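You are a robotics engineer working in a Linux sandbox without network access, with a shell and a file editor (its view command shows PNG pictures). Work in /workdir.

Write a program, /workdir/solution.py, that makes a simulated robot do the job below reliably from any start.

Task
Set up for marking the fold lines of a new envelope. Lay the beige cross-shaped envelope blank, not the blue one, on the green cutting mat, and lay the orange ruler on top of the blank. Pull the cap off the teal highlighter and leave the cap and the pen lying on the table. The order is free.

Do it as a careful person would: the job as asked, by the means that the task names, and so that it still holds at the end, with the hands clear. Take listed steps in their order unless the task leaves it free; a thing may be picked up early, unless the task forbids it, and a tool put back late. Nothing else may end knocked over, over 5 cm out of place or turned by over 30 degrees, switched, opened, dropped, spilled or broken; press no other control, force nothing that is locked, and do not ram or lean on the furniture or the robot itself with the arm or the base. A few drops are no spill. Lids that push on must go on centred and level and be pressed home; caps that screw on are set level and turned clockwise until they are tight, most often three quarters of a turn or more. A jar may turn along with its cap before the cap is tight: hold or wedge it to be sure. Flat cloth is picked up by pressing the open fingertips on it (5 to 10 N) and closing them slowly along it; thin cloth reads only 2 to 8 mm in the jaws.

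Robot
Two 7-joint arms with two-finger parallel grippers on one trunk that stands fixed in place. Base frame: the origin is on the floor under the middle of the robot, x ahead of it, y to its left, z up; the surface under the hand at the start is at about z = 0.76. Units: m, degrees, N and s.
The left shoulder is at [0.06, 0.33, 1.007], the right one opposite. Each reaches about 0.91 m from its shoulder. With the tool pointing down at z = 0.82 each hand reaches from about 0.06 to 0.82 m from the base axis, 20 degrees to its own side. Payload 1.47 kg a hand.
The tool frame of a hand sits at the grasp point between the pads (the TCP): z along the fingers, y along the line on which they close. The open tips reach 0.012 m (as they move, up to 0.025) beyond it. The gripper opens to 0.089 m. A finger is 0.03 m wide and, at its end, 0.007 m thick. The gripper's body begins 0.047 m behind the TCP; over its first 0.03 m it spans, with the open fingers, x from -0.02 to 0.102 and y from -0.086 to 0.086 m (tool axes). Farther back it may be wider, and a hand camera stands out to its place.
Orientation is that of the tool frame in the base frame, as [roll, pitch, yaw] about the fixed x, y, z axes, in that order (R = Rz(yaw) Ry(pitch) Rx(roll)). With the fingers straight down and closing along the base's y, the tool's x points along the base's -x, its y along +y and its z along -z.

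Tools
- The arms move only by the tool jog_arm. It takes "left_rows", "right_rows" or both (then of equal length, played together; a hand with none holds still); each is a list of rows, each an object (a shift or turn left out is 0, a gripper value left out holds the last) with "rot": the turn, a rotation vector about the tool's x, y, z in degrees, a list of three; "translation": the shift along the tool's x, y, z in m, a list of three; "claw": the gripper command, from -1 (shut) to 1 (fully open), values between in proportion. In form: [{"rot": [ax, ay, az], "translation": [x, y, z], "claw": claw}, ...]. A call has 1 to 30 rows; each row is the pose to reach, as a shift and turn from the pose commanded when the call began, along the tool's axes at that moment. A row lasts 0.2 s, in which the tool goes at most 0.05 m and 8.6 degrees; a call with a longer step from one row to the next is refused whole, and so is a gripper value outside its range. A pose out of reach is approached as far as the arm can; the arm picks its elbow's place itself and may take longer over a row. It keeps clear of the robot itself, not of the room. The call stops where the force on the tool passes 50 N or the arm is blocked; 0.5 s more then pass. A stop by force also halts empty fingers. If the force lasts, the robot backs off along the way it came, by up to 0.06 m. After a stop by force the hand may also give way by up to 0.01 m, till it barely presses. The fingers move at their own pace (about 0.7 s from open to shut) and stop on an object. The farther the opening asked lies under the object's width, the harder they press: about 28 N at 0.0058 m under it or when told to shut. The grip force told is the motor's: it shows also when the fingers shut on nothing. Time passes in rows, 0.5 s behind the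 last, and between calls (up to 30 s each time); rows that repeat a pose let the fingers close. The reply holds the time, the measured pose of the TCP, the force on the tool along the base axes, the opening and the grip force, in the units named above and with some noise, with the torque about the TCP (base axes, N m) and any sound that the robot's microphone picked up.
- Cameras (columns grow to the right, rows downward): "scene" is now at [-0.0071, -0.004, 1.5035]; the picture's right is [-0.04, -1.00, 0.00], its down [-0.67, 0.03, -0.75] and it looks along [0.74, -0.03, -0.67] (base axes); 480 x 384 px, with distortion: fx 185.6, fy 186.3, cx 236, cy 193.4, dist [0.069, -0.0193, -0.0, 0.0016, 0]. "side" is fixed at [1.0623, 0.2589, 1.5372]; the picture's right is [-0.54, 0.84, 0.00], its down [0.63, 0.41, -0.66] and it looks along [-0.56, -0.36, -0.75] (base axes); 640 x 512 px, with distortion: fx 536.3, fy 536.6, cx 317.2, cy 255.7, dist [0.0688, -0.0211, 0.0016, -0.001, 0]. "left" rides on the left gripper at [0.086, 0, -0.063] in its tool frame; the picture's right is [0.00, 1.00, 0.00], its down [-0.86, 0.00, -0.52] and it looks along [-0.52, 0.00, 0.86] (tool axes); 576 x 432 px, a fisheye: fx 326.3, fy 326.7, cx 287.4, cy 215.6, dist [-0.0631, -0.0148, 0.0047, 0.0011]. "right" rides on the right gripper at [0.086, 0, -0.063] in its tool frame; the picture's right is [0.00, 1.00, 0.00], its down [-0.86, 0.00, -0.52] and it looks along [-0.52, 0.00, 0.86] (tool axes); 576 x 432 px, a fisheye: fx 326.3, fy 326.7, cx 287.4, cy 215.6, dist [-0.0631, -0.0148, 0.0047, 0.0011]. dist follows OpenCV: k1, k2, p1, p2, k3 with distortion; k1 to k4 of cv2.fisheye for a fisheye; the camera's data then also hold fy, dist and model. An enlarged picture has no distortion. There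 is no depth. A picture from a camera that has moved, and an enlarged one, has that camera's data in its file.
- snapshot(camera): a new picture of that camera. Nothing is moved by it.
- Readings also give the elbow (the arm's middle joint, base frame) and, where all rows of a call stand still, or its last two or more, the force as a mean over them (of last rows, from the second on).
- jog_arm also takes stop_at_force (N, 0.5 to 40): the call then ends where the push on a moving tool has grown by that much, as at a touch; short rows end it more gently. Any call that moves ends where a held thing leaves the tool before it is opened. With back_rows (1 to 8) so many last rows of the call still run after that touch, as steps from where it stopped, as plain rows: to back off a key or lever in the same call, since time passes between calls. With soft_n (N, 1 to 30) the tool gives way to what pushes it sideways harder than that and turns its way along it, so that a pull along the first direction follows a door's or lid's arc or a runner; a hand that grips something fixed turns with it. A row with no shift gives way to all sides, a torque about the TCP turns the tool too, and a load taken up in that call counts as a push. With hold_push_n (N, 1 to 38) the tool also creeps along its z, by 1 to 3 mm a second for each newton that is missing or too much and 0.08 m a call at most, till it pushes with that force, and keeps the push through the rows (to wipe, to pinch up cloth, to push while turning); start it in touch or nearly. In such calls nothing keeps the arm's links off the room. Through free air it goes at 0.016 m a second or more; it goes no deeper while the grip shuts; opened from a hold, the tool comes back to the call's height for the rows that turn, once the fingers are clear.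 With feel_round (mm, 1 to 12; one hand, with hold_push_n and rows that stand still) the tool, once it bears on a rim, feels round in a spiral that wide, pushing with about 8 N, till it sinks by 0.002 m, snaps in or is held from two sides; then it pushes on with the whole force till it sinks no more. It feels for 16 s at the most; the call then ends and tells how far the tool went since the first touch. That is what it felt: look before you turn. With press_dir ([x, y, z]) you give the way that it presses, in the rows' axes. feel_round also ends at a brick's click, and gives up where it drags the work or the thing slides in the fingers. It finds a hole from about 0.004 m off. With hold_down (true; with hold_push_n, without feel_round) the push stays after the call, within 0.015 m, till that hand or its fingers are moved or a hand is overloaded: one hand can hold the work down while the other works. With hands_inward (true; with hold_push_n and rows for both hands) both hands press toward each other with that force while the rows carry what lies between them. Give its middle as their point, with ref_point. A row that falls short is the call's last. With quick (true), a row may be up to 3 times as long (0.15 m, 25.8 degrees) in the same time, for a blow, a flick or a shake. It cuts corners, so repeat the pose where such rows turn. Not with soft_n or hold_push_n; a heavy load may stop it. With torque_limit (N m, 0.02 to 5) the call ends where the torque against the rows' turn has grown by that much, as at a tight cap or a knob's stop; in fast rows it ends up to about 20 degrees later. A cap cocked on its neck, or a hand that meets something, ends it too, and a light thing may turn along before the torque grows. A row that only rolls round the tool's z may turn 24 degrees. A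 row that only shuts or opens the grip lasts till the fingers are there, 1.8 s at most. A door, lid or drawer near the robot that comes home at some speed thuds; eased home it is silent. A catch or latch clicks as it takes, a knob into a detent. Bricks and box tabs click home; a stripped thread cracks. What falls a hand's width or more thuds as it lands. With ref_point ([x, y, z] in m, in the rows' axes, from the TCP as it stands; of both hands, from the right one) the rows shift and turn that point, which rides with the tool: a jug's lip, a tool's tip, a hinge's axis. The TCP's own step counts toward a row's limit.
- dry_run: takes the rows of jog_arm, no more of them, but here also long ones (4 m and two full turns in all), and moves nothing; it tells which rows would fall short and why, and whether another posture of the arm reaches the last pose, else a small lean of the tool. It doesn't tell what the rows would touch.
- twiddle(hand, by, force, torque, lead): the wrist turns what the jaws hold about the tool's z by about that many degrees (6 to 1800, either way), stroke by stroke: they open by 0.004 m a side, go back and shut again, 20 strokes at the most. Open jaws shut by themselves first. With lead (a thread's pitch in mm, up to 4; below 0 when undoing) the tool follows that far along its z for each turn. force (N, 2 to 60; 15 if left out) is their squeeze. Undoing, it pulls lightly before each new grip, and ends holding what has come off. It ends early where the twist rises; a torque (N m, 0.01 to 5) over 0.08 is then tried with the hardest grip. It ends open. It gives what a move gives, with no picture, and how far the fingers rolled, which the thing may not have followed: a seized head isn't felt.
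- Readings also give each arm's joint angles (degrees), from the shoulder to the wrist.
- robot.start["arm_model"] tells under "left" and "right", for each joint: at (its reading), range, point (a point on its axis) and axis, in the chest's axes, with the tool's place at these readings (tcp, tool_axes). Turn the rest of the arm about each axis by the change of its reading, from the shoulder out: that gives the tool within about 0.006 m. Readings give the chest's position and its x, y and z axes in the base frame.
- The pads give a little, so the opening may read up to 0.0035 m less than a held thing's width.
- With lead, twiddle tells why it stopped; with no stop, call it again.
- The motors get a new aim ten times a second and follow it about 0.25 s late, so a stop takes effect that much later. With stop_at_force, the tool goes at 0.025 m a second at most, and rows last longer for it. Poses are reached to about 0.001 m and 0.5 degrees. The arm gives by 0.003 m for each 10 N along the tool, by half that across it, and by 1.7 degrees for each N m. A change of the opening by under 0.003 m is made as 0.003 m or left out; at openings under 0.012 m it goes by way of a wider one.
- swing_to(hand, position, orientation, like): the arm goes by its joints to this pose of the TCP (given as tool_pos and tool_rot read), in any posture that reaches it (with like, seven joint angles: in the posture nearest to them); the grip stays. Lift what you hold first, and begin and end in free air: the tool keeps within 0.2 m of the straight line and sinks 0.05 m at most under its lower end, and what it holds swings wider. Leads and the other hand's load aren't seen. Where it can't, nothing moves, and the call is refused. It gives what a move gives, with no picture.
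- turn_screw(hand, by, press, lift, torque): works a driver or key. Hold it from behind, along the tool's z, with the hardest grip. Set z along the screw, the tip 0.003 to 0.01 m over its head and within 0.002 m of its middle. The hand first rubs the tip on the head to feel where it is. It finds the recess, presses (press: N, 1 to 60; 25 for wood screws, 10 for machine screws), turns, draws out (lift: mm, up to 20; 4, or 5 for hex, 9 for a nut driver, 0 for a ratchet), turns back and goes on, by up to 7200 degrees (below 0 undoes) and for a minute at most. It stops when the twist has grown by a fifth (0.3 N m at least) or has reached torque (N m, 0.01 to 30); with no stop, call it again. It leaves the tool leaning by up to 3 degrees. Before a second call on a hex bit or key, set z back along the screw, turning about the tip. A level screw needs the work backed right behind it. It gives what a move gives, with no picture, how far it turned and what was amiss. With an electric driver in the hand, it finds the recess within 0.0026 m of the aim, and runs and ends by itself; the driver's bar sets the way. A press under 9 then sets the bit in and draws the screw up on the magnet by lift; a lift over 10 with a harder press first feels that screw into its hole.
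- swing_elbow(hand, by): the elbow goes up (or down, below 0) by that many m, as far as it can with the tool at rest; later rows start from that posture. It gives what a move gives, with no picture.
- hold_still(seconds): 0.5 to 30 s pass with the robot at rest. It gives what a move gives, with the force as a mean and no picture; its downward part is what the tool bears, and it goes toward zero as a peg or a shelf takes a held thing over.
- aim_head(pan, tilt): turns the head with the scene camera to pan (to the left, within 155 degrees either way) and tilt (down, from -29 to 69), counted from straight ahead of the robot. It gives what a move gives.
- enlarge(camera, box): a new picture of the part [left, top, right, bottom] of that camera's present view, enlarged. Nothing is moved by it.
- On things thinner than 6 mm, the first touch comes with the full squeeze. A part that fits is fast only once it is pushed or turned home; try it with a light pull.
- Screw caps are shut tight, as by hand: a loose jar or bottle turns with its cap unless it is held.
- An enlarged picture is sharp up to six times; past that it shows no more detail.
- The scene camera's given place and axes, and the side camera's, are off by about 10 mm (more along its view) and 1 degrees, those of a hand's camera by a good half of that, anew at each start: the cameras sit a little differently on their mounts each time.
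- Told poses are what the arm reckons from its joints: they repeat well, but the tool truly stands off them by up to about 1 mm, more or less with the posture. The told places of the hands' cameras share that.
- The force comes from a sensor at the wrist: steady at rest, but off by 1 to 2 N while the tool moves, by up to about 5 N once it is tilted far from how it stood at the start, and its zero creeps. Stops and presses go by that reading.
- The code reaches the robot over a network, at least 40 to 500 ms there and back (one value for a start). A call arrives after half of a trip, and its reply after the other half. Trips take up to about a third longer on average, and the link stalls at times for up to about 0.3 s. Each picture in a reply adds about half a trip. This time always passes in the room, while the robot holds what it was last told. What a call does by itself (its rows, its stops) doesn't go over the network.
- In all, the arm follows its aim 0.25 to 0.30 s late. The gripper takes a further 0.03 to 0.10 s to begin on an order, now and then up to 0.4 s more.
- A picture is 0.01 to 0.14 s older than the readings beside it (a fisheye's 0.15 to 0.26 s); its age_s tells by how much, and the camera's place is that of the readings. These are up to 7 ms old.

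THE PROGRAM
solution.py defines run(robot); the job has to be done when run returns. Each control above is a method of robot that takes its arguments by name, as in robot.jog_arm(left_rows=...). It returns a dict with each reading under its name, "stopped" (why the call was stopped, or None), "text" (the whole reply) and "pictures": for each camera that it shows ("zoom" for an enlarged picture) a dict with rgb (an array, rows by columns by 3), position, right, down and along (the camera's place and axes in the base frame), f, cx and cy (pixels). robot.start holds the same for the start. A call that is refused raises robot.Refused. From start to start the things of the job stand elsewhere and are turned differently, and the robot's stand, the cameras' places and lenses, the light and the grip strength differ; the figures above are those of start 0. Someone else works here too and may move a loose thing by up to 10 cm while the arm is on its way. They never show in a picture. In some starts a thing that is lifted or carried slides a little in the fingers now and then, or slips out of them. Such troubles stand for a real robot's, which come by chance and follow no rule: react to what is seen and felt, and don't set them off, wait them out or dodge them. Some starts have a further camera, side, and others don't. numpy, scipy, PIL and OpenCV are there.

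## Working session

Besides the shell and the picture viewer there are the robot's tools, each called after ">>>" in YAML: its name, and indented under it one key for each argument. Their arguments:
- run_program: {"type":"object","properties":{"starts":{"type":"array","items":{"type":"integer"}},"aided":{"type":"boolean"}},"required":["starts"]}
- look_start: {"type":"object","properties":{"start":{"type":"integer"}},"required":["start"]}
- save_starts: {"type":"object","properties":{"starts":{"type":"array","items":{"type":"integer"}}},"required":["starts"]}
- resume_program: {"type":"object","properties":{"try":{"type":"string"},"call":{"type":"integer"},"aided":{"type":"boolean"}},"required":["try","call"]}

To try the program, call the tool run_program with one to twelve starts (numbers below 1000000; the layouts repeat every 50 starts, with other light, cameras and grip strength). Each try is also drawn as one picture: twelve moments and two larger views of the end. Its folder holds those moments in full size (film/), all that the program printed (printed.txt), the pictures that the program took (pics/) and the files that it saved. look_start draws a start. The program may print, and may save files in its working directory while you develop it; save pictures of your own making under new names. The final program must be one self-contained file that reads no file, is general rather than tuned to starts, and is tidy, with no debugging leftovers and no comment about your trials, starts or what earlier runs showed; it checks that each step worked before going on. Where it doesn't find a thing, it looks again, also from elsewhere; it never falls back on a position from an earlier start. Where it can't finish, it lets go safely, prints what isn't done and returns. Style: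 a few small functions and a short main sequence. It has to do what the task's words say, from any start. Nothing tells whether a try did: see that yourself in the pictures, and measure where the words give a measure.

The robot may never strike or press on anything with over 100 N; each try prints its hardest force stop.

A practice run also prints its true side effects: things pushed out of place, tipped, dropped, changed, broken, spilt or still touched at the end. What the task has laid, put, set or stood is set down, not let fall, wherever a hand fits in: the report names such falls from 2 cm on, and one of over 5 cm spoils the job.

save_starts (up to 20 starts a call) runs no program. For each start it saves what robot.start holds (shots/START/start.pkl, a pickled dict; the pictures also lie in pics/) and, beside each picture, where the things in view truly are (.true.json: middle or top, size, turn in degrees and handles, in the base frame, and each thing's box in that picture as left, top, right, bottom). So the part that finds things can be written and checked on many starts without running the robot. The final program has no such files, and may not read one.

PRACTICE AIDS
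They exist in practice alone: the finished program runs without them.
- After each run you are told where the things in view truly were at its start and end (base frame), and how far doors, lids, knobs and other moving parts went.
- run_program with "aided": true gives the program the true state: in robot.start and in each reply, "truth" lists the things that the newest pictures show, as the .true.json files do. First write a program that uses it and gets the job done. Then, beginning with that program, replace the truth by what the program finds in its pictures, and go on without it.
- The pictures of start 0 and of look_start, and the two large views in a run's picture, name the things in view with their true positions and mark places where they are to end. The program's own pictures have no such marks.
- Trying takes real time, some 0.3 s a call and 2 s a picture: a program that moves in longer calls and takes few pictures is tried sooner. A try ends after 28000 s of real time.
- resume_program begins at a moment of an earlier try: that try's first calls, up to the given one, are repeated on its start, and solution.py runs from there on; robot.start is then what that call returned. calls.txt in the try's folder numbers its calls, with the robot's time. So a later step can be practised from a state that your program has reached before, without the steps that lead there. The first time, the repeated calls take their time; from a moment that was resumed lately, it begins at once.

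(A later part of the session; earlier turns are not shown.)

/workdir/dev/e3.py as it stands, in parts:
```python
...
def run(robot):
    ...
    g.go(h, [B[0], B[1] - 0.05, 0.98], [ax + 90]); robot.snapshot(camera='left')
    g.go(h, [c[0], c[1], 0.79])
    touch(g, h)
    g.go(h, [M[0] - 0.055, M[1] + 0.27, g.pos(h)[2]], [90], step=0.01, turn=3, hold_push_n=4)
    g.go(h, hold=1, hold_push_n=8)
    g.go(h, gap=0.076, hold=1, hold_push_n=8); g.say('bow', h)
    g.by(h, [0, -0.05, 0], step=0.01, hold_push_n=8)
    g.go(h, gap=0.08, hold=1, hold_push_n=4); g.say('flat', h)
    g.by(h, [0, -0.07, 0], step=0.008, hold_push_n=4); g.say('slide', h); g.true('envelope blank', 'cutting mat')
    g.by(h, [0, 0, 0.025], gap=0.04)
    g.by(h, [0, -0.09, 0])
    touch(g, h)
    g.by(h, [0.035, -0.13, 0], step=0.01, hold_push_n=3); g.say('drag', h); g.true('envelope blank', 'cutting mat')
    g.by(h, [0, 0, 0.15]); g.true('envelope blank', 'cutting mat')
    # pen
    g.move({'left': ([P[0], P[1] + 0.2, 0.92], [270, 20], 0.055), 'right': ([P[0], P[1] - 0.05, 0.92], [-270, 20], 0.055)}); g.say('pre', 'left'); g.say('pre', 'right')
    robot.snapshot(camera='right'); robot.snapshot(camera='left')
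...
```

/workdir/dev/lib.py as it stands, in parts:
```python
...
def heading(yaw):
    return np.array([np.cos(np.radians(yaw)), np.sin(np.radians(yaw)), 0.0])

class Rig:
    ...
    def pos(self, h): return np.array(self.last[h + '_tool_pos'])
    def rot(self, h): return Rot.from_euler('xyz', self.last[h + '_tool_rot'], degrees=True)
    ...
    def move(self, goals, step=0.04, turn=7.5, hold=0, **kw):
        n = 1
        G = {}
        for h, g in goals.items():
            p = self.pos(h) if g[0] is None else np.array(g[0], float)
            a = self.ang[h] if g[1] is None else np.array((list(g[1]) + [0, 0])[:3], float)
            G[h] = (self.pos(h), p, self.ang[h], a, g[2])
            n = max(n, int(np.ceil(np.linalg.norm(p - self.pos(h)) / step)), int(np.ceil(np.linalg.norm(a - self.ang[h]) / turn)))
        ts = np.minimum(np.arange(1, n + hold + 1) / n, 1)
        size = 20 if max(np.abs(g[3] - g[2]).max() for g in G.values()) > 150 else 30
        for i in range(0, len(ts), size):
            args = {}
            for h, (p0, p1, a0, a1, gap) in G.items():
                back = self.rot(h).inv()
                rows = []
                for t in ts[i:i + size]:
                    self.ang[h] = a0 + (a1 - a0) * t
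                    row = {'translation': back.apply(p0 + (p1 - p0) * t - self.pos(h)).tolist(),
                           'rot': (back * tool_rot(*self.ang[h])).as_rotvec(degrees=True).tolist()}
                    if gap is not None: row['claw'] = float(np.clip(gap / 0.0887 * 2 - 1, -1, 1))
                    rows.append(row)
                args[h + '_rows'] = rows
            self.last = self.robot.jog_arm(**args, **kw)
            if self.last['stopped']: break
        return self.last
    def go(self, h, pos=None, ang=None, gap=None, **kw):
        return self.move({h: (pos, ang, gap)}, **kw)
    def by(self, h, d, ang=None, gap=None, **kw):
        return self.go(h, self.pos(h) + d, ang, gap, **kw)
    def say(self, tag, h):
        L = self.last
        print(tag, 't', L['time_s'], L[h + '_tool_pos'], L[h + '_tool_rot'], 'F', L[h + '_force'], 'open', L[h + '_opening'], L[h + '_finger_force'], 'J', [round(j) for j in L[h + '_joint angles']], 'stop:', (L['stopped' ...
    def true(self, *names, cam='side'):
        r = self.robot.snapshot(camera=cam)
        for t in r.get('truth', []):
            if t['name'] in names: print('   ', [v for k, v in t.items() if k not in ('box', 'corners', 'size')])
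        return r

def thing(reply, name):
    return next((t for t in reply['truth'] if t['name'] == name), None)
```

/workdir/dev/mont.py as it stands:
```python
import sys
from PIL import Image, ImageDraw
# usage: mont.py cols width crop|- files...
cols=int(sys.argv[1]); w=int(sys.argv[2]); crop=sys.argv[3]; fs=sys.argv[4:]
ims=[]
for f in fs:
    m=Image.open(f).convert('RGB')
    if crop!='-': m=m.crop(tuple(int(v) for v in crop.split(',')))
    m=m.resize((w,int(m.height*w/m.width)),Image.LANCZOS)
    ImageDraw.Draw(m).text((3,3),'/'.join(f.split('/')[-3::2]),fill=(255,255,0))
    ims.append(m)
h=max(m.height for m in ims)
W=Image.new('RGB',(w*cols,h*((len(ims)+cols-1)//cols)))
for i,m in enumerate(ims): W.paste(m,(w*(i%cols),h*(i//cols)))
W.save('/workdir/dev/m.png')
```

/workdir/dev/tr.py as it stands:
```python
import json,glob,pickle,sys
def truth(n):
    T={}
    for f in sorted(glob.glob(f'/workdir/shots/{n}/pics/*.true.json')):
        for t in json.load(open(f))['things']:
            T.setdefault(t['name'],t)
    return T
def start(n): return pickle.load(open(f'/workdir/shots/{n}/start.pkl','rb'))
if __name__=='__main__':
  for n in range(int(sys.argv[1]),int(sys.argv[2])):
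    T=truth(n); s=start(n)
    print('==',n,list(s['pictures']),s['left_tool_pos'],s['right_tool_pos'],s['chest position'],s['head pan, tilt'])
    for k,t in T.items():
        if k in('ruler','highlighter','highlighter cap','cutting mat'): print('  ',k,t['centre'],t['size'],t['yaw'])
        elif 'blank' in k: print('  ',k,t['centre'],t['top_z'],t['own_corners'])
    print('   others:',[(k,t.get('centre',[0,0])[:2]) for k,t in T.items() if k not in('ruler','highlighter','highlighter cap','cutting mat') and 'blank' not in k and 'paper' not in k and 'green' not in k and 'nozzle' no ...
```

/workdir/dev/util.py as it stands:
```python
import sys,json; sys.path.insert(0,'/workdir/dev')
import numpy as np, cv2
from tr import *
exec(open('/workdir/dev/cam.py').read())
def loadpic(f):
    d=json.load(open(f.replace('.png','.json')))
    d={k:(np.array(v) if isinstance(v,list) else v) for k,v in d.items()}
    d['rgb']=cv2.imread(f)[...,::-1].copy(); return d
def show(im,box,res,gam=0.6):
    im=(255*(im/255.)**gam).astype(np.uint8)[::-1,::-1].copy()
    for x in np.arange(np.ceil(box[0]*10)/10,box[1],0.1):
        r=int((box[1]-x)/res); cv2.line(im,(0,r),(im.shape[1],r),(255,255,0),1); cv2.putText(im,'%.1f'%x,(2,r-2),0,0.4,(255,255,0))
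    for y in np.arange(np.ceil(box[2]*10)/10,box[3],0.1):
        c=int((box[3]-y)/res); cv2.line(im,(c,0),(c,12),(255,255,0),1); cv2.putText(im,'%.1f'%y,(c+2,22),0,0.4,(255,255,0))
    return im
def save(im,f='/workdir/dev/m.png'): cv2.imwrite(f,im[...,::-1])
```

>>> run_program:
  starts: [0,15]
  aided: true

```text
start 0: the program crashed; ended at 9 s after 5 calls; force stops 0; side effects: none; picture: runs/005_start0/film.png
truly, at the start (base frame, m): envelope blank middle [0.504, 0.267, 0.761], its own corners [[0.375, 0.338, 0.76], [0.357, 0.254, 0.76], [0.642, 0.2, 0.765], [0.657, 0.272, 0.765]], 100% lying open; green mat top [0.5, 0.0, 0.762], turned 0.0 degrees; ruler middle [0.829, -0.095, 0.761], turned 92.0 degrees; highlighter middle [0.47, -0.23, 0.768], turned -89.0 degrees; cutting mat middle [0.5, 0.0, 0.761], turned 0.0 degrees; highlighter cap middle [0.469, -0.183, 0.769], turned 91.0 degrees; glue nozzle middle [0.783, -0.34, 0.935], turned to 0.0 degrees (shut 0.0, open 180.0); long thin paper wedge middle [0.747, 0.169, 0.76], its own corners [[0.703, 0.192, 0.76], [0.699, 0.179, 0.76], [0.794, 0.151, 0.76], [0.793, 0.155, 0.76]], 100% lying open; right table drawer middle [0.487, -0.37, 0.664], slid to 0.0 (shut 0.0, open 0.31); long wide paper wedge middle [0.76, 0.176, 0.76], its own corners [[0.716, 0.208, 0.761], [0.703, 0.194, 0.76], [0.81, 0.151, 0.761], [0.716, 0.208, 0.761]], 100% lying open; finished envelope middle [0.667, -0.441, 0.761], its own corners [[0.555, -0.406, 0.76], [0.561, -0.492, 0.76], [0.644, -0.48, 0.761], [0.639, -0.406, 0.761]], 52% lying open; paper scrap middle [0.781, 0.172, 0.76], its own corners [[0.775, 0.176, 0.76], [0.775, 0.176, 0.76], [0.783, 0.167, 0.76], [0.783, 0.178, 0.76]], 100%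 lying open; paper scrap middle [0.779, 0.192, 0.76], its own corners [[0.772, 0.196, 0.76], [0.764, 0.187, 0.76], [0.79, 0.193, 0.76], [0.79, 0.193, 0.76]], 100% lying open; paper strip middle [0.781, 0.184, 0.76], its own corners [[0.753, 0.184, 0.76], [0.753, 0.184, 0.76], [0.804, 0.184, 0.76], [0.788, 0.191, 0.76]], 100% lying open; glue bottle middle [0.783, -0.34, 0.842], turned -90.0 degrees; paper strip middle [0.786, 0.216, 0.76], its own corners [[0.766, 0.233, 0.76], [0.793, 0.192, 0.76], [0.808, 0.201, 0.76], [0.777, 0.239, 0.76]], 100% lying open
truly, at the end (base frame, m): envelope blank middle [0.504, 0.267, 0.761], its own corners [[0.375, 0.338, 0.76], [0.357, 0.254, 0.76], [0.642, 0.2, 0.765], [0.657, 0.272, 0.765]], 100% lying open; green mat top [0.5, 0.0, 0.762], turned 0.0 degrees; ruler middle [0.829, -0.095, 0.761], turned 92.0 degrees; highlighter middle [0.47, -0.23, 0.768], turned -89.0 degrees; right table drawer middle [0.487, -0.37, 0.664], slid to 0.0 (shut 0.0, open 0.31); left table drawer middle [0.487, 0.37, 0.664], slid to 0.0 (shut 0.0, open 0.31); finished envelope middle [0.667, -0.441, 0.761], its own corners [[0.555, -0.406, 0.76], [0.561, -0.492, 0.76], [0.644, -0.48, 0.761], [0.639, -0.406, 0.761]], 52% lying open; highlighter cap middle [0.469, -0.183, 0.769], turned 91.0 degrees; invitation card middle [0.67, -0.59, 0.76], its own corners [[0.623, -0.536, 0.76], [0.613, -0.633, 0.76], [0.716, -0.644, 0.76], [0.727, -0.547, 0.76]], 100% lying open; letter middle [0.71, 0.5, 0.76], its own corners [[0.601, 0.543, 0.76], [0.61, 0.438, 0.76], [0.819, 0.457, 0.76], [0.81, 0.561, 0.76]], 100% lying open; glue nozzle middle [0.783, -0.34, 0.935], turned to 0.0 degrees (shut 0.0, open 180.0)
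truly, parts that move: glue nozzle turns from 0 (shut) to 180 (open) degrees: 0 at the start, 0 to 0 on the way, 0 at the end; right table drawer slides from 0 (shut) to 310 (open) mm: 0 at the start, 0 to 0 on the way, 0 at the end; left table drawer slides from 0 (shut) to 310 (open) mm: 0 at the start, 0 to 0 on the way, 0 at the end
park t 6.5 [0.3608, 0.4805, 1.001] [-179.9, 0.2, -89.9] F [-0.1, -0.1, 0.1] open 0.0799 0.0 J [-7, -29, -16, 137, -8, 71, -108] stop: 
park t 6.5 [0.3601, -0.48, 0.9996] [179.7, 0.2, -0.1] F [0.1, -0.1, 0.1] open 0.0547 0.0 J [21, -36, -38, 136, -23, 75, -5] stop: 
{'position': array([-1.7400e-02,  1.0000e-04,  1.4877e+00]), 'right': array([ 0.001, -1.   ,  0.   ]), 'down': array([-0.7868, -0.0008, -0.6171]), 'along': array([ 6.171e-01,  6.000e-04, -7.868e-01]), 'f': 328.2, 'cx': 234.2, 'cy': 197.6, 'age_s': 0.055, 'rgb': (384, 480, 3)}
Traceback (most recent call last):
  File "solution.py", line 70, in run
    B = V(thing(S, 'envelope blank')['centre']); M = V(thing(S, 'cutting mat')['centre']); P = V(thing(S, 'highlighter')['centre']); Ru = thing(S, 'ruler')
                                                       ~~~~~~~~~~~~~~~~~~~~~~~^^^^^^^^^^
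TypeError: 'NoneType' object is not subscriptable

start 15: the program crashed; ended at 8 s after 5 calls; force stops 0; side effects: none; picture: runs/005_start15/film.png
truly, at the start (base frame, m): envelope blank middle [0.404, 0.367, 0.761], its own corners [[0.275, 0.438, 0.76], [0.257, 0.354, 0.76], [0.542, 0.3, 0.765], [0.557, 0.372, 0.765]], 100% lying open; green mat top [0.4, 0.101, 0.762], turned 0.0 degrees; ruler middle [0.633, -0.117, 0.761], turned -166.0 degrees; highlighter middle [0.37, -0.13, 0.768], turned -89.0 degrees; cutting mat middle [0.4, 0.1, 0.761], turned 0.0 degrees; highlighter cap middle [0.369, -0.083, 0.769], turned 91.0 degrees; glue nozzle middle [0.683, -0.24, 0.935], turned to 0.0 degrees (shut 0.0, open 180.0); finished envelope middle [0.567, -0.341, 0.761], its own corners [[0.455, -0.306, 0.76], [0.461, -0.392, 0.76], [0.544, -0.38, 0.761], [0.539, -0.306, 0.761]], 52% lying open; glue bottle middle [0.683, -0.24, 0.842], turned -90.0 degrees; long thin paper wedge middle [0.647, 0.269, 0.76], its own corners [[0.603, 0.292, 0.76], [0.599, 0.279, 0.76], [0.694, 0.251, 0.76], [0.693, 0.255, 0.76]], 100% lying open; long wide paper wedge middle [0.66, 0.276, 0.76], its own corners [[0.616, 0.308, 0.761], [0.603, 0.294, 0.76], [0.71, 0.251, 0.761], [0.616, 0.308, 0.761]], 100% lying open; right table drawer middle [0.387, -0.27, 0.664], slid to 0.0 (shut 0.0, open 0.31); paper scrap middle [0.679, 0.292, 0.76], its own corners [[0.672, 0.296, 0.76], [0.664, 0.287, 0.76], [0.69, 0.293, 0.76], [0.69, 0.293, 0.76]], 100% lying open; paper strip middle [0.681, 0.284, 0.76], its own corners [[0.653, 0.284, 0.76], [0.653, 0.284, 0.76], [0.704, 0.284, 0.76], [0.688, 0.291, 0.76]], 100% lying open; paper strip middle [0.686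, 0.316, 0.76], its own corners [[0.666, 0.333, 0.76], [0.693, 0.292, 0.76], [0.708, 0.301, 0.76], [0.677, 0.339, 0.76]], 100% lying open; paper scrap middle [0.708, 0.272, 0.76], its own corners [[0.697, 0.274, 0.76], [0.703, 0.266, 0.76], [0.703, 0.266, 0.76], [0.716, 0.274, 0.76]], 100% lying open
truly, at the end (base frame, m): envelope blank middle [0.404, 0.367, 0.761], its own corners [[0.275, 0.438, 0.76], [0.257, 0.354, 0.76], [0.542, 0.3, 0.765], [0.557, 0.372, 0.765]], 100% lying open; green mat top [0.4, 0.101, 0.762], turned 0.0 degrees; ruler middle [0.633, -0.117, 0.761], turned -166.0 degrees; highlighter middle [0.37, -0.13, 0.768], turned -89.0 degrees; invitation card middle [0.57, -0.49, 0.76], its own corners [[0.523, -0.436, 0.76], [0.513, -0.533, 0.76], [0.616, -0.544, 0.76], [0.627, -0.447, 0.76]], 100% lying open; left table drawer middle [0.387, 0.47, 0.664], slid to 0.0 (shut 0.0, open 0.31); blank paper label middle [0.58, -0.6, 0.76], its own corners [[0.547, -0.612, 0.76], [0.606, -0.623, 0.76], [0.612, -0.588, 0.76], [0.553, -0.578, 0.76]], 100% lying open; finished envelope middle [0.567, -0.341, 0.761], its own corners [[0.455, -0.306, 0.76], [0.461, -0.392, 0.76], [0.544, -0.38, 0.761], [0.539, -0.306, 0.761]], 52% lying open; letter middle [0.61, 0.6, 0.76], its own corners [[0.501, 0.643, 0.76], [0.51, 0.538, 0.76], [0.719, 0.557, 0.76], [0.71, 0.661, 0.76]], 100% lying open; right table drawer middle [0.387, -0.27, 0.664], slid to 0.0 (shut 0.0, open 0.31); glue nozzle middle [0.683, -0.24, 0.935], turned to 0.0 degrees (shut 0.0, open 180.0); long wide paper wedge middle [0.66, 0.276, 0.76], its own corners [[0.616, 0.308, 0.761], [0.603, 0.294, 0.76], [0.71, 0.251, 0.761], [0.616, 0.308, 0.761]], 100% lying open; long thin paper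 wedge middle [0.647, 0.269, 0.76], its own corners [[0.603, 0.292, 0.76], [0.599, 0.279, 0.76], [0.694, 0.251, 0.76], [0.693, 0.255, 0.76]], 100% lying open; paper strip middle [0.686, 0.316, 0.76], its own corners [[0.666, 0.333, 0.76], [0.693, 0.292, 0.76], [0.708, 0.301, 0.76], [0.677, 0.339, 0.76]], 100% lying open; paper scrap middle [0.679, 0.292, 0.76], its own corners [[0.672, 0.296, 0.76], [0.664, 0.287, 0.76], [0.69, 0.293, 0.76], [0.69, 0.293, 0.76]], 100% lying open; chrysanthemum spray middle [0.666, 0.376, 0.782], turned -90.0 degrees
truly, parts that move: glue nozzle turns from 0 (shut) to 180 (open) degrees: 0 at the start, 0 to 0 on the way, 0 at the end; right table drawer slides from 0 (shut) to 310 (open) mm: 0 at the start, 0 to 0 on the way, 0 at the end; left table drawer slides from 0 (shut) to 310 (open) mm: 0 at the start, 0 to 0 on the way, 0 at the end
park t 6.0 [0.3601, 0.4794, 1.0007] [-179.9, -0.1, -89.8] F [0.3, 0.2, 0.3] open 0.08 0.1 J [5, -31, -26, 137, -14, 72, -104] stop: 
park t 6.0 [0.3608, -0.4801, 1.0005] [-179.9, 0.1, -0.1] F [-0.2, -0.2, 0.1] open 0.0548 0.1 J [16, -34, -35, 136, -20, 74, -8] stop: 
{'position': array([-0.0176, -0.    ,  1.4876]), 'right': array([-6.e-04, -1.e+00,  0.e+00]), 'down': array([-7.881e-01,  4.000e-04, -6.155e-01]), 'along': array([ 6.155e-01, -3.000e-04, -7.881e-01]), 'f': 313.4, 'cx': 234.2, 'cy': 197.6, 'age_s': 0.028, 'rgb': (384, 480, 3)}
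Traceback (most recent call last):
  File "solution.py", line 70, in run
    B = V(thing(S, 'envelope blank')['centre']); M = V(thing(S, 'cutting mat')['centre']); P = V(thing(S, 'highlighter')['centre']); Ru = thing(S, 'ruler')
                                                       ~~~~~~~~~~~~~~~~~~~~~~~^^^^^^^^^^
TypeError: 'NoneType' object is not subscriptable
```

```bash
cd /workdir; for R in $(ls -d runs/* | tail -2); do echo $R; cat $R/printed.txt | sed 's/stopped in row.*/touch/' | head -c 7000; done
```

```text
runs/005_start0
park t 6.5 [0.3608, 0.4805, 1.001] [-179.9, 0.2, -89.9] F [-0.1, -0.1, 0.1] open 0.0799 0.0 J [-7, -29, -16, 137, -8, 71, -108] stop: 
park t 6.5 [0.3601, -0.48, 0.9996] [179.7, 0.2, -0.1] F [0.1, -0.1, 0.1] open 0.0547 0.0 J [21, -36, -38, 136, -23, 75, -5] stop: 
{'position': array([-1.7400e-02,  1.0000e-04,  1.4877e+00]), 'right': array([ 0.001, -1.   ,  0.   ]), 'down': array([-0.7868, -0.0008, -0.6171]), 'along': array([ 6.171e-01,  6.000e-04, -7.868e-01]), 'f': 328.2, 'cx': 234.2, 'cy': 197.6, 'age_s': 0.055, 'rgb': (384, 480, 3)}
Traceback (most recent call last):
  File "solution.py", line 70, in run
    B = V(thing(S, 'envelope blank')['centre']); M = V(thing(S, 'cutting mat')['centre']); P = V(thing(S, 'highlighter')['centre']); Ru = thing(S, 'ruler')
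                                                       ~~~~~~~~~~~~~~~~~~~~~~~^^^^^^^^^^
TypeError: 'NoneType' object is not subscriptable
runs/005_start15
park t 6.0 [0.3601, 0.4794, 1.0007] [-179.9, -0.1, -89.8] F [0.3, 0.2, 0.3] open 0.08 0.1 J [5, -31, -26, 137, -14, 72, -104] stop: 
park t 6.0 [0.3608, -0.4801, 1.0005] [-179.9, 0.1, -0.1] F [-0.2, -0.2, 0.1] open 0.0548 0.1 J [16, -34, -35, 136, -20, 74, -8] stop: 
{'position': array([-0.0176, -0.    ,  1.4876]), 'right': array([-6.e-04, -1.e+00,  0.e+00]), 'down': array([-7.881e-01,  4.000e-04, -6.155e-01]), 'along': array([ 6.155e-01, -3.000e-04, -7.881e-01]), 'f': 313.4, 'cx': 234.2, 'cy': 197.6, 'age_s': 0.028, 'rgb': (384, 480, 3)}
Traceback (most recent call last):
  File "solution.py", line 70, in run
    B = V(thing(S, 'envelope blank')['centre']); M = V(thing(S, 'cutting mat')['centre']); P = V(thing(S, 'highlighter')['centre']); Ru = thing(S, 'ruler')
                                                       ~~~~~~~~~~~~~~~~~~~~~~~^^^^^^^^^^
TypeError: 'NoneType' object is not subscriptable
```

```bash
cd /workdir; sed -i "s/M = V(thing(S, 'cutting mat')\['centre'\])/M = V(thing(S, 'green mat')['top'])/" dev/e3.py; sed -i "s/; print({k: (v.shape.*//; s/'envelope blank', 'cutting mat'/'envelope blank', 'green mat'/g" dev/e3.py; cat dev/lib.py dev/e3.py > solution.py
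```

```text
(no output)
```

>>> run_program:
  starts: [0]
  aided: true

```text
start 0: the program crashed; ended at 86 s after 54 calls; force stops 0; side effects: none; picture: runs/006_start0/film.png
truly, at the start (base frame, m): envelope blank middle [0.504, 0.267, 0.761], its own corners [[0.375, 0.338, 0.76], [0.357, 0.254, 0.76], [0.642, 0.2, 0.765], [0.657, 0.272, 0.765]], 100% lying open; green mat top [0.5, 0.0, 0.762], turned 0.0 degrees; ruler middle [0.829, -0.095, 0.761], turned 92.0 degrees; highlighter middle [0.47, -0.23, 0.768], turned -89.0 degrees; cutting mat middle [0.5, 0.0, 0.761], turned 0.0 degrees; highlighter cap middle [0.469, -0.183, 0.769], turned 91.0 degrees; glue nozzle middle [0.783, -0.34, 0.935], turned to 0.0 degrees (shut 0.0, open 180.0); long thin paper wedge middle [0.747, 0.169, 0.76], its own corners [[0.703, 0.192, 0.76], [0.699, 0.179, 0.76], [0.794, 0.151, 0.76], [0.793, 0.155, 0.76]], 100% lying open; right table drawer middle [0.487, -0.37, 0.664], slid to 0.0 (shut 0.0, open 0.31); long wide paper wedge middle [0.76, 0.176, 0.76], its own corners [[0.716, 0.208, 0.761], [0.703, 0.194, 0.76], [0.81, 0.151, 0.761], [0.716, 0.208, 0.761]], 100% lying open; finished envelope middle [0.667, -0.441, 0.761], its own corners [[0.555, -0.406, 0.76], [0.561, -0.492, 0.76], [0.644, -0.48, 0.761], [0.639, -0.406, 0.761]], 52% lying open; paper scrap middle [0.781, 0.172, 0.76], its own corners [[0.775, 0.176, 0.76], [0.775, 0.176, 0.76], [0.783, 0.167, 0.76], [0.783, 0.178, 0.76]], 100% lying open; paper scrap middle [0.779, 0.192, 0.76], its own corners [[0.772, 0.196, 0.76], [0.764, 0.187, 0.76], [0.79, 0.193, 0.76], [0.79, 0.193, 0.76]], 100% lying open; paper strip middle [0.781, 0.184, 0.76], its own corners [[0.753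, 0.184, 0.76], [0.753, 0.184, 0.76], [0.804, 0.184, 0.76], [0.788, 0.191, 0.76]], 100% lying open; glue bottle middle [0.783, -0.34, 0.842], turned -90.0 degrees; paper strip middle [0.786, 0.216, 0.76], its own corners [[0.766, 0.233, 0.76], [0.793, 0.192, 0.76], [0.808, 0.201, 0.76], [0.777, 0.239, 0.76]], 100% lying open
truly, at the end (base frame, m): envelope blank middle [0.503, -0.001, 0.763], its own corners [[0.36, 0.039, 0.763], [0.361, -0.047, 0.763], [0.652, -0.035, 0.763], [0.651, 0.038, 0.763]], 100% lying open; green mat top [0.5, 0.0, 0.762], turned 0.0 degrees; ruler middle [0.826, -0.096, 0.762], turned 92.0 degrees; highlighter middle [0.469, -0.291, 0.768], turned -90.0 degrees; glue nozzle middle [0.783, -0.34, 0.935], turned to 0.0 degrees (shut 0.0, open 180.0); glue bottle middle [0.783, -0.34, 0.842], turned -90.0 degrees; paper strip middle [0.92, -0.023, 0.76], its own corners [[0.912, 0.0, 0.76], [0.914, -0.046, 0.76], [0.927, -0.046, 0.76], [0.925, 0.0, 0.76]], 100% lying open; bone folder middle [0.875, -0.375, 0.763], turned -8.0 degrees; highlighter cap middle [0.469, -0.182, 0.769], turned 90.0 degrees; paper strip middle [0.829, 0.155, 0.76], its own corners [[0.812, 0.16, 0.76], [0.81, 0.151, 0.76], [0.846, 0.152, 0.76], [0.846, 0.157, 0.76]], 100% lying open; rubber stamp middle [1.075, -0.21, 0.774], turned -82.0 degrees; cutting mat middle [0.5, 0.0, 0.761], turned 0.0 degrees; pencil middle [0.89, -0.432, 0.764], turned -4.0 degrees; finished envelope middle [0.667, -0.441, 0.761], its own corners [[0.555, -0.406, 0.76], [0.561, -0.492, 0.76], [0.644, -0.48, 0.761], [0.639, -0.406, 0.761]], 52% lying open; paper scrap middle [0.781, 0.172, 0.76], its own corners [[0.775, 0.176, 0.76], [0.775, 0.176, 0.76], [0.783, 0.167, 0.76],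 [0.783, 0.178, 0.76]], 100% lying open; paper scrap middle [0.808, 0.172, 0.76], its own corners [[0.797, 0.174, 0.76], [0.803, 0.166, 0.76], [0.803, 0.166, 0.76], [0.816, 0.174, 0.76]], 100% lying open
truly, parts that move: glue nozzle turns from 0 (shut) to 180 (open) degrees: 0 at the start, 0 to 0 on the way, 0 at the end; right table drawer slides from 0 (shut) to 310 (open) mm: 0 at the start, 0 to 0 on the way, 0 at the end; left table drawer slides from 0 (shut) to 310 (open) mm: 0 at the start, 0 to 0 on the way, 0 at the end; ink pad lid turns from 0 (shut) to 125 (open) degrees: -0 at the start, -0 to -0 on the way, -0 at the end
 -174.0, 90, [0.76, 0.778]]
pull t 59.5 [0.4693, -0.2508, 0.7907] [-179.8, 20.4, -89.6] F [-2.4, 10.1, 2.2] open 0.0275 28.1 J [24, 10, -20, 139, 42, 37, 59] stop: 
pull t 59.5 [0.4675, -0.1793, 0.7903] [179.7, 20.4, 89.9] F [2.0, -10.1, -0.1] open 0.0252 28.0 J [51, 39, -3, 97, 29, 31, 116] stop: 
pull t 61.8 [0.4695, -0.3071, 0.7893] [179.7, 19.6, -90.5] F [0.0, 0.1, 0.4] open 0.0275 27.9 J [20, 11, -24, 138, 39, 40, 55] stop: 
pull t 61.8 [0.4689, -0.1739, 0.7893] [179.7, 20.2, 89.8] F [-0.3, 0.0, 0.1] open 0.0252 27.6 J [51, 38, -3, 98, 29, 31, 115] stop: 
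    ['highlighter', [0.469, -0.291, 0.768], 11.0, 90, [0.76, 0.776]]
    ['highlighter cap', [0.469, -0.182, 0.769], 166.0, 90, [0.76, 0.778]]
    ['highlighter', [0.469, -0.291, 0.768], -90.0, 90, [0.76, 0.776]]
    ['highlighter cap', [0.469, -0.182, 0.769], 90.0, 90, [0.76, 0.778]]
far t 73.3 [0.8287, -0.0951, 0.8205] [-179.9, -35.0, 16.8] F [-0.1, -0.3, 0.3] open 0.0 21.6 J [19, 58, -3, 68, 6, 19, -3] stop: 
touch t 76.4 [0.8292, -0.0949, 0.7913] [-179.9, -35.1, 16.8] F [-0.4, 0.2, 0.7] open 0.0 21.5 J [19, 62, -3, 66, 6, 17, -3] stop: stopped in row 10 (right hand): the force on the tool changed by as mu
drag t 80.2 [0.6928, -0.1371, 0.7884] [179.6, -35.4, 17.6] F [2.3, 1.0, 4.0] open 0.0 21.5 J [18, 38, 0, 113, 6, -6, -6] stop: 
    ['ruler', [0.826, -0.096, 0.762], 92.0, 0, [0.76, 0.763]]
    ['cutting mat', [0.5, 0.0, 0.761], 0.0, 0, [0.76, 0.762]]
look t 85.1 [0.7708, -0.1429, 0.9238] [-180.0, -14.1, -45.8] F [0.3, 0.3, 0.3] open 0.05 0.1 J [24, 67, -24, 24, 9, 84, 61] stop: 
Traceback (most recent call last):
  File "solution.py", line 112, in run
    g.go(h, R * [1, 1, 0] + [0, 0, 0.797]); robot.snapshot(camera='right')
    ~~~~^^^^^^^^^^^^^^^^^^^^^^^^^^^^^^^^^^
  File "solution.py", line 46, in go
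    return self.move({h: (pos, ang, gap)}, **kw)
           ~~~~~~~~~^^^^^^^^^^^^^^^^^^^^^^^^^^^^
  File "solution.py", line 42, in move
    self.last = self.robot.jog_arm(**args, **kw)
                ~~~~~~~~~~~~~~~~~~^^^^^^^^^^^^^^
Refused: row 1 steps farther than a row can; nothing moved
```

```bash
cd /workdir; for R in $(ls -d runs/* | tail -1); do echo $R; cat $R/printed.txt | sed 's/stopped in row.*/touch/' | head -c 7000; done
```

```text
runs/006_start0
park t 6.5 [0.3607, 0.48, 1.0003] [-179.9, -0.4, -90.1] F [0.1, -0.2, -0.1] open 0.0799 0.0 J [-7, -29, -17, 137, -8, 71, -109] stop: 
park t 6.5 [0.3604, -0.4794, 0.9998] [179.7, 0.2, 0.0] F [0.1, 0.4, -0.2] open 0.0547 0.0 J [21, -36, -38, 136, -23, 75, -5] stop: 
touch t 15.6 [0.4888, 0.2915, 0.7764] [-180.0, 0.4, -103.0] F [0.1, 0.0, 1.3] open 0.0799 0.7 J [6, 13, 0, 137, 0, 30, -97] stop: touch
bow t 19.8 [0.4468, 0.2699, 0.778] [179.9, -0.1, -90.1] F [1.0, 1.3, 9.5] open 0.0745 4.1 J [9, 7, 0, 145, 0, 28, -82] stop: 
flat t 22.7 [0.4451, 0.22, 0.7762] [179.9, 0.0, -90.0] F [-1.0, 0.0, 3.2] open 0.0802 1.0 J [14, 9, 2, 143, -1, 28, -74] stop: 
slide t 25.3 [0.445, 0.1512, 0.7763] [179.9, 0.0, -90.0] F [-0.1, 1.0, 3.3] open 0.0802 0.9 J [19, 12, 6, 138, -2, 30, -63] stop: 
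    ['envelope blank', [0.469, 0.13, 0.762], 0.766, [[0.326, 0.17, 0.76], [0.328, 0.084, 0.764], [0.618, 0.096, 0.763], [0.617, 0.17, 0.76]], 1.0]
    ['green mat', [0.5, 0.0, 0.762], 0.0]
touch t 30.6 [0.4446, 0.0607, 0.7872] [180.0, 0.1, -90.1] F [-0.2, 0.0, 0.7] open 0.0405 0.4 J [26, 17, 9, 128, -5, 35, -52] stop: touch
drag t 34.2 [0.4786, -0.0705, 0.787] [180.0, 0.1, -90.2] F [-0.5, 0.8, 3.6] open 0.0405 0.1 J [35, 34, 10, 101, -8, 46, -41] stop: 
    ['envelope blank', [0.503, -0.001, 0.763], 0.763, [[0.36, 0.039, 0.763], [0.362, -0.047, 0.763], [0.652, -0.036, 0.763], [0.651, 0.038, 0.763]], 1.0]
    ['green mat', [0.5, 0.0, 0.762], 0.0]
    ['envelope blank', [0.503, -0.001, 0.763], 0.763, [[0.36, 0.039, 0.763], [0.361, -0.047, 0.763], [0.652, -0.035, 0.763], [0.651, 0.038, 0.763]], 1.0]
    ['green mat', [0.5, 0.0, 0.762], 0.0]
pre t 43.2 [0.4696, -0.0299, 0.92] [179.8, 20.2, 89.8] F [-0.3, -0.2, 0.0] open 0.0551 0.1 J [43, 10, -6, 117, 25, 43, 109] stop: 
pre t 43.2 [0.4705, -0.2801, 0.9197] [-179.9, 20.0, -89.9] F [0.1, 0.0, 0.3] open 0.0547 0.0 J [23, -8, -25, 134, 21, 55, 76] stop: 
pre t 46.0 [0.469, -0.1746, 0.8089] [-179.8, 19.7, 90.0] F [-0.4, -0.1, -0.2] open 0.0551 0.0 J [52, 37, -4, 97, 28, 34, 117] stop: 
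pre t 46.0 [0.4699, -0.2449, 0.8097] [-179.8, 20.0, -90.3] F [0.0, 0.0, 0.3] open 0.0547 0.1 J [26, 7, -21, 139, 38, 38, 64] stop: 
touch t 49.3 [0.4705, -0.2451, 0.786] [-179.8, 20.0, -89.8] F [-0.1, -0.3, 0.8] open 0.0547 0.4 J [25, 11, -20, 139, 42, 36, 60] stop: touch
grip t 51.9 [0.4701, -0.2448, 0.7893] [-179.8, 20.0, -90.1] F [-0.1, 0.0, 0.3] open 0.0275 27.6 J [25, 10, -20, 139, 42, 36, 61] stop: 
touch t 54.3 [0.4694, -0.1738, 0.7853] [-179.9, 19.7, 90.0] F [-0.1, -0.1, 0.4] open 0.0551 0.2 J [51, 39, -3, 97, 29, 32, 116] stop: touch
grip t 56.8 [0.4691, -0.1736, 0.789] [179.7, 20.2, 89.8] F [0.0, 0.1, -0.1] open 0.0252 27.8 J [51, 38, -3, 98, 29, 31, 115] stop: 
    ['highlighter', [0.47, -0.229, 0.768], -178.0, 90, [0.76, 0.776]]
    ['highlighter cap', [0.469, -0.182, 0.769], -174.0, 90, [0.76, 0.778]]
pull t 59.5 [0.4693, -0.2508, 0.7907] [-179.8, 20.4, -89.6] F [-2.4, 10.1, 2.2] open 0.0275 28.1 J [24, 10, -20, 139, 42, 37, 59] stop: 
pull t 59.5 [0.4675, -0.1793, 0.7903] [179.7, 20.4, 89.9] F [2.0, -10.1, -0.1] open 0.0252 28.0 J [51, 39, -3, 97, 29, 31, 116] stop: 
pull t 61.8 [0.4695, -0.3071, 0.7893] [179.7, 19.6, -90.5] F [0.0, 0.1, 0.4] open 0.0275 27.9 J [20, 11, -24, 138, 39, 40, 55] stop: 
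pull t 61.8 [0.4689, -0.1739, 0.7893] [179.7, 20.2, 89.8] F [-0.3, 0.0, 0.1] open 0.0252 27.6 J [51, 38, -3, 98, 29, 31, 115] stop: 
    ['highlighter', [0.469, -0.291, 0.768], 11.0, 90, [0.76, 0.776]]
    ['highlighter cap', [0.469, -0.182, 0.769], 166.0, 90, [0.76, 0.778]]
    ['highlighter', [0.469, -0.291, 0.768], -90.0, 90, [0.76, 0.776]]
    ['highlighter cap', [0.469, -0.182, 0.769], 90.0, 90, [0.76, 0.778]]
far t 73.3 [0.8287, -0.0951, 0.8205] [-179.9, -35.0, 16.8] F [-0.1, -0.3, 0.3] open 0.0 21.6 J [19, 58, -3, 68, 6, 19, -3] stop: 
touch t 76.4 [0.8292, -0.0949, 0.7913] [-179.9, -35.1, 16.8] F [-0.4, 0.2, 0.7] open 0.0 21.5 J [19, 62, -3, 66, 6, 17, -3] stop: touch
drag t 80.2 [0.6928, -0.1371, 0.7884] [179.6, -35.4, 17.6] F [2.3, 1.0, 4.0] open 0.0 21.5 J [18, 38, 0, 113, 6, -6, -6] stop: 
    ['ruler', [0.826, -0.096, 0.762], 92.0, 0, [0.76, 0.763]]
    ['cutting mat', [0.5, 0.0, 0.761], 0.0, 0, [0.76, 0.762]]
look t 85.1 [0.7708, -0.1429, 0.9238] [-180.0, -14.1, -45.8] F [0.3, 0.3, 0.3] open 0.05 0.1 J [24, 67, -24, 24, 9, 84, 61] stop: 
Traceback (most recent call last):
  File "solution.py", line 112, in run
    g.go(h, R * [1, 1, 0] + [0, 0, 0.797]); robot.snapshot(camera='right')
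    ~~~~^^^^^^^^^^^^^^^^^^^^^^^^^^^^^^^^^^
  File "solution.py", line 46, in go
    return self.move({h: (pos, ang, gap)}, **kw)
           ~~~~~~~~~^^^^^^^^^^^^^^^^^^^^^^^^^^^^
  File "solution.py", line 42, in move
    self.last = self.robot.jog_arm(**args, **kw)
                ~~~~~~~~~~~~~~~~~~^^^^^^^^^^^^^^
Refused: row 1 steps farther than a row can; nothing moved
```

```bash
cd /workdir; P=runs/006_start0/pics; ls $P/*.png | xargs -n1 basename | tr '\n' ' '; python3 dev/mont.py 3 576 - $P/*zoom.png $(ls $P/*right.png | sed -n 2,4p) $(ls $P/*left.png | sed -n '2p;4p')
cat > dev/reach.py <<'E'
from util import *
for n in range(40):
    T=truth(n); h=np.array(T['highlighter']['centre']); m=h[:2]+[.03,.23]; r=T['ruler']; c=np.array(r['centre'][:2]); u=np.array([np.cos(np.radians(r['yaw'])),np.sin(np.radians(r['yaw']))])
    b=m+[.283,-.34]; ss=np.arange(-.14,.141,.01); P=c+ss[:,None]*u
    d=np.minimum(np.linalg.norm(P-[.06,.33],axis=1),np.linalg.norm(P-[.06,-.33],axis=1))
    db=np.hypot(np.maximum(abs(P[:,0]-b[0])-.019,0),np.maximum(abs(P[:,1]-b[1])-.039,0))
    ok=(d<.705)&(db>.115)
    s=abs(ss[ok]).min() if ok.any() else None
    if s is None or s>0.005: print(n,'dist',d[14].round(3),d.min().round(3),'bottle',db[14].round(3),'s',None if s is None else round(s,2))
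E
cd dev; echo; python3 reach.py
```

```text
000_left.png 000_right.png 000_scene.png 000_side.png 005_scene.png 006_zoom.png 008_left.png 020_side.png 026_side.png 029_side.png 033_right.png 034_left.png 036_right.png 037_left.png 046_side.png 050_side.png 054_right.png 055_side.png 059_right.png 065_side.png 067_right.png 
0 dist 0.804 0.78 bottle 0.208 s None
1 dist 0.772 0.683 bottle 0.277 s 0.11
2 dist 0.791 0.654 bottle 0.17 s 0.09
4 dist 0.74 0.669 bottle 0.187 s 0.1
5 dist 0.806 0.753 bottle 0.259 s None
6 dist 0.796 0.664 bottle 0.104 s 0.12
7 dist 0.659 0.533 bottle 0.075 s 0.07
12 dist 0.75 0.642 bottle 0.254 s 0.06
13 dist 0.789 0.71 bottle 0.218 s None
14 dist 0.62 0.486 bottle 0.088 s 0.04
15 dist 0.611 0.472 bottle 0.09 s 0.07
16 dist 0.622 0.484 bottle 0.102 s 0.05
20 dist 0.798 0.658 bottle 0.151 s None
21 dist 0.727 0.587 bottle 0.101 s None
23 dist 0.818 0.701 bottle 0.212 s 0.14
24 dist 0.698 0.559 bottle 0.035 s None
25 dist 0.706 0.659 bottle 0.196 s 0.01
26 dist 0.749 0.638 bottle 0.132 s 0.06
27 dist 0.776 0.652 bottle 0.296 s 0.09
29 dist 0.787 0.65 bottle 0.219 s 0.09
32 dist 0.722 0.603 bottle 0.201 s 0.02
34 dist 0.747 0.692 bottle 0.228 s 0.11
35 dist 0.65 0.51 bottle 0.104 s 0.06
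36 dist 0.766 0.695 bottle 0.258 s 0.12
37 dist 0.723 0.607 bottle 0.225 s 0.03
39 dist 0.777 0.638 bottle 0.153 s 0.08
```

View /workdir/dev/m.png

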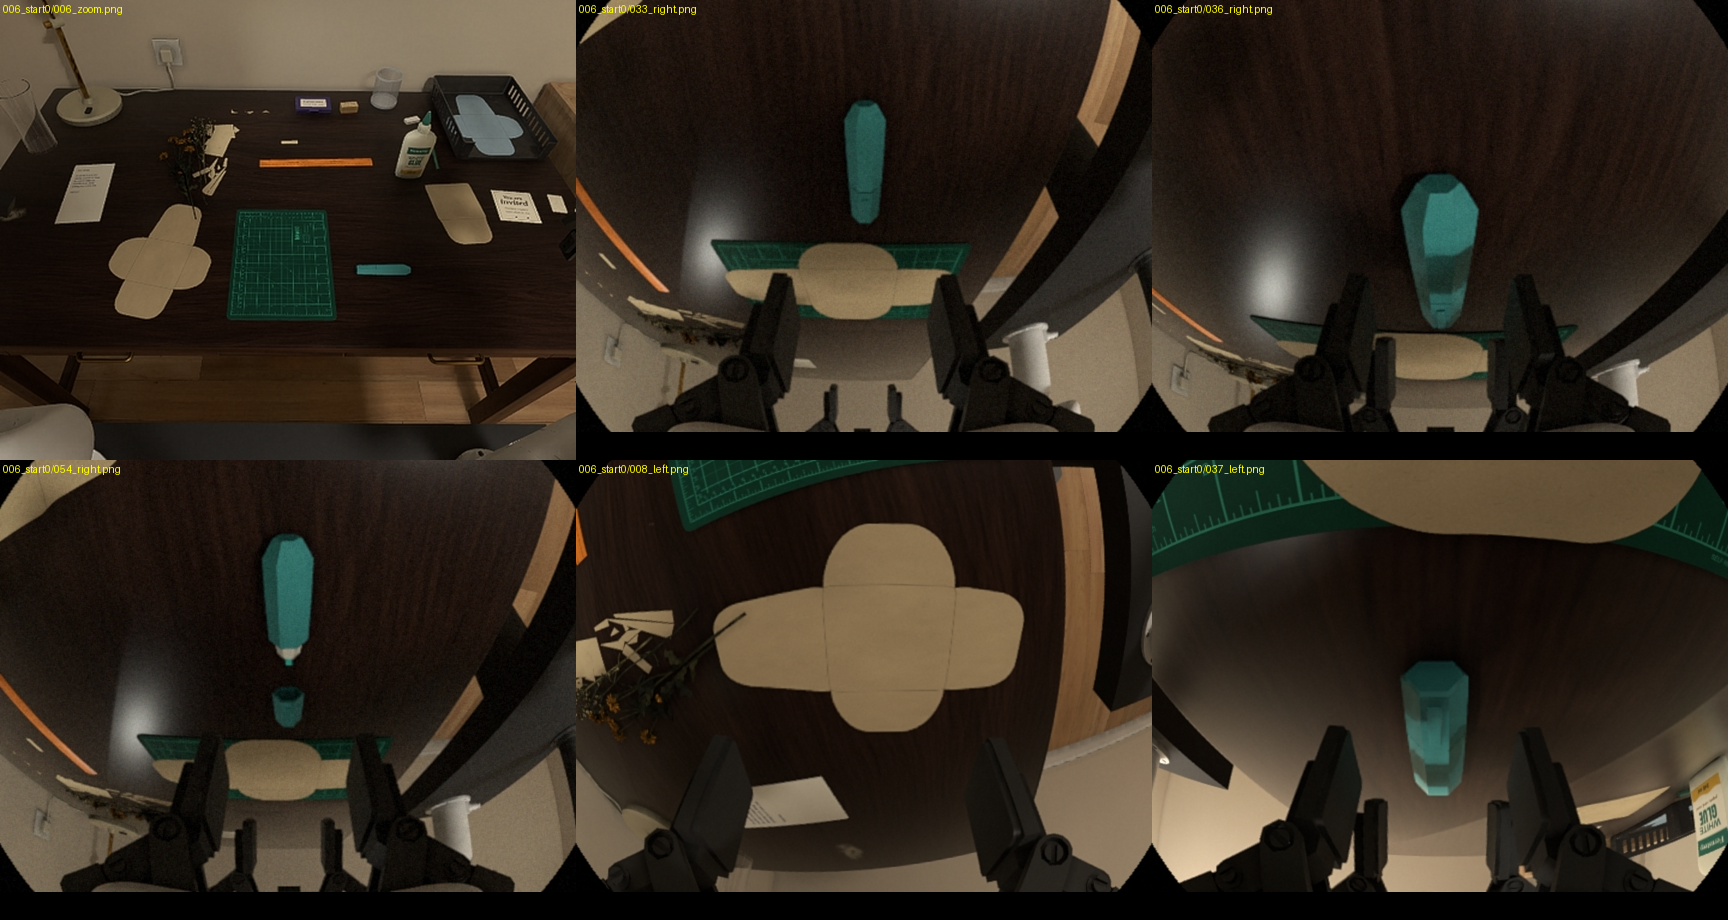

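```bash
cd /workdir; python3 - <<'E'
s=open('dev/lib.py').read()
s=s.replace("""            if self.last['stopped']: break""","""            for h in G:
                a = (self.rot(h) * Rot.from_euler('y', 180, degrees=True)).as_euler('ZXY', degrees=True)
                a = np.array([self.ang[h][0] + (a[0] - self.ang[h][0] + 180) % 360 - 180, -a[2], a[1]])
                if np.abs(a - self.ang[h]).max() > 2: self.ang[h] = a; print('short:', self.last['text'][:300])
            if self.last['stopped']: break""")
open('dev/lib.py','w').write(s)
E
cat > dev/e4.py <<'E'
V = np.array
def touch(g, h, z=0.755):
    p = g.pos(h); g.go(h, [p[0], p[1], z], step=0.004, stop_at_force=2); g.say('touch', h)
def ruler(g):
    t = thing(g.true('ruler'), 'ruler'); return V(t['centre']) * [1, 1, 0], t['yaw']
def run(robot):
    g = Rig(robot); h = 'right'
    g.move({'left': ([0.36, 0.48, 1.0], [180], 0.08), 'right': ([0.6, -0.15, 1.0], [-180, -20], 0.07)})
    R, yaw = ruler(g); n = heading(yaw - 90)
    g.go(h, R + 0.028 * n + [0, 0, 0.80], [yaw - 270, -35]); g.say('far', h); robot.snapshot(camera='right')
    touch(g, h)
    g.by(h, -0.13 * n + [0, 0, 0.0003], step=0.012); g.say('hook', h)
    g.by(h, [0.005, 0, 0.05]); R, yaw = ruler(g)
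    for s, lean in ((0.13, 0), (0.13, -20), (0.07, 0)):
        a = (yaw + 90) % 180 - 270
        g.go(h, R + s * heading(a) + [0, 0, 0.83], [a, lean], 0.05); g.go(h, R + s * heading(a) + [0, 0, 0.80]); robot.snapshot(camera='right')
        touch(g, h)
        g.by(h, [0, 0, 0.001], gap=0); g.say('grip', h)
        g.by(h, [0, 0, 0.035], step=0.01); g.say('lift', h); ruler(g)
        g.by(h, [-0.1, 0.05, 0], step=0.025); g.by(h, [0.1, -0.05, 0], step=0.025); robot.hold_still(seconds=3); ruler(g); robot.snapshot(camera='right')
        g.by(h, [0, 0, -0.02]); touch(g, h); g.go(h, gap=0.05); g.by(h, [0, 0, 0.05]); R, yaw = ruler(g)
    g.go(h, [0.80, -0.1, 0.98], [-180, 0]); g.say('reach', h); print(g.last['text'][:60], g.last['text'][-200:])
    g.go(h, [0.6, -0.1, 0.98], [-180, 0]); g.say('back', h)
E
cat dev/lib.py dev/e4.py > solution.py
```

```text
(no output)
```

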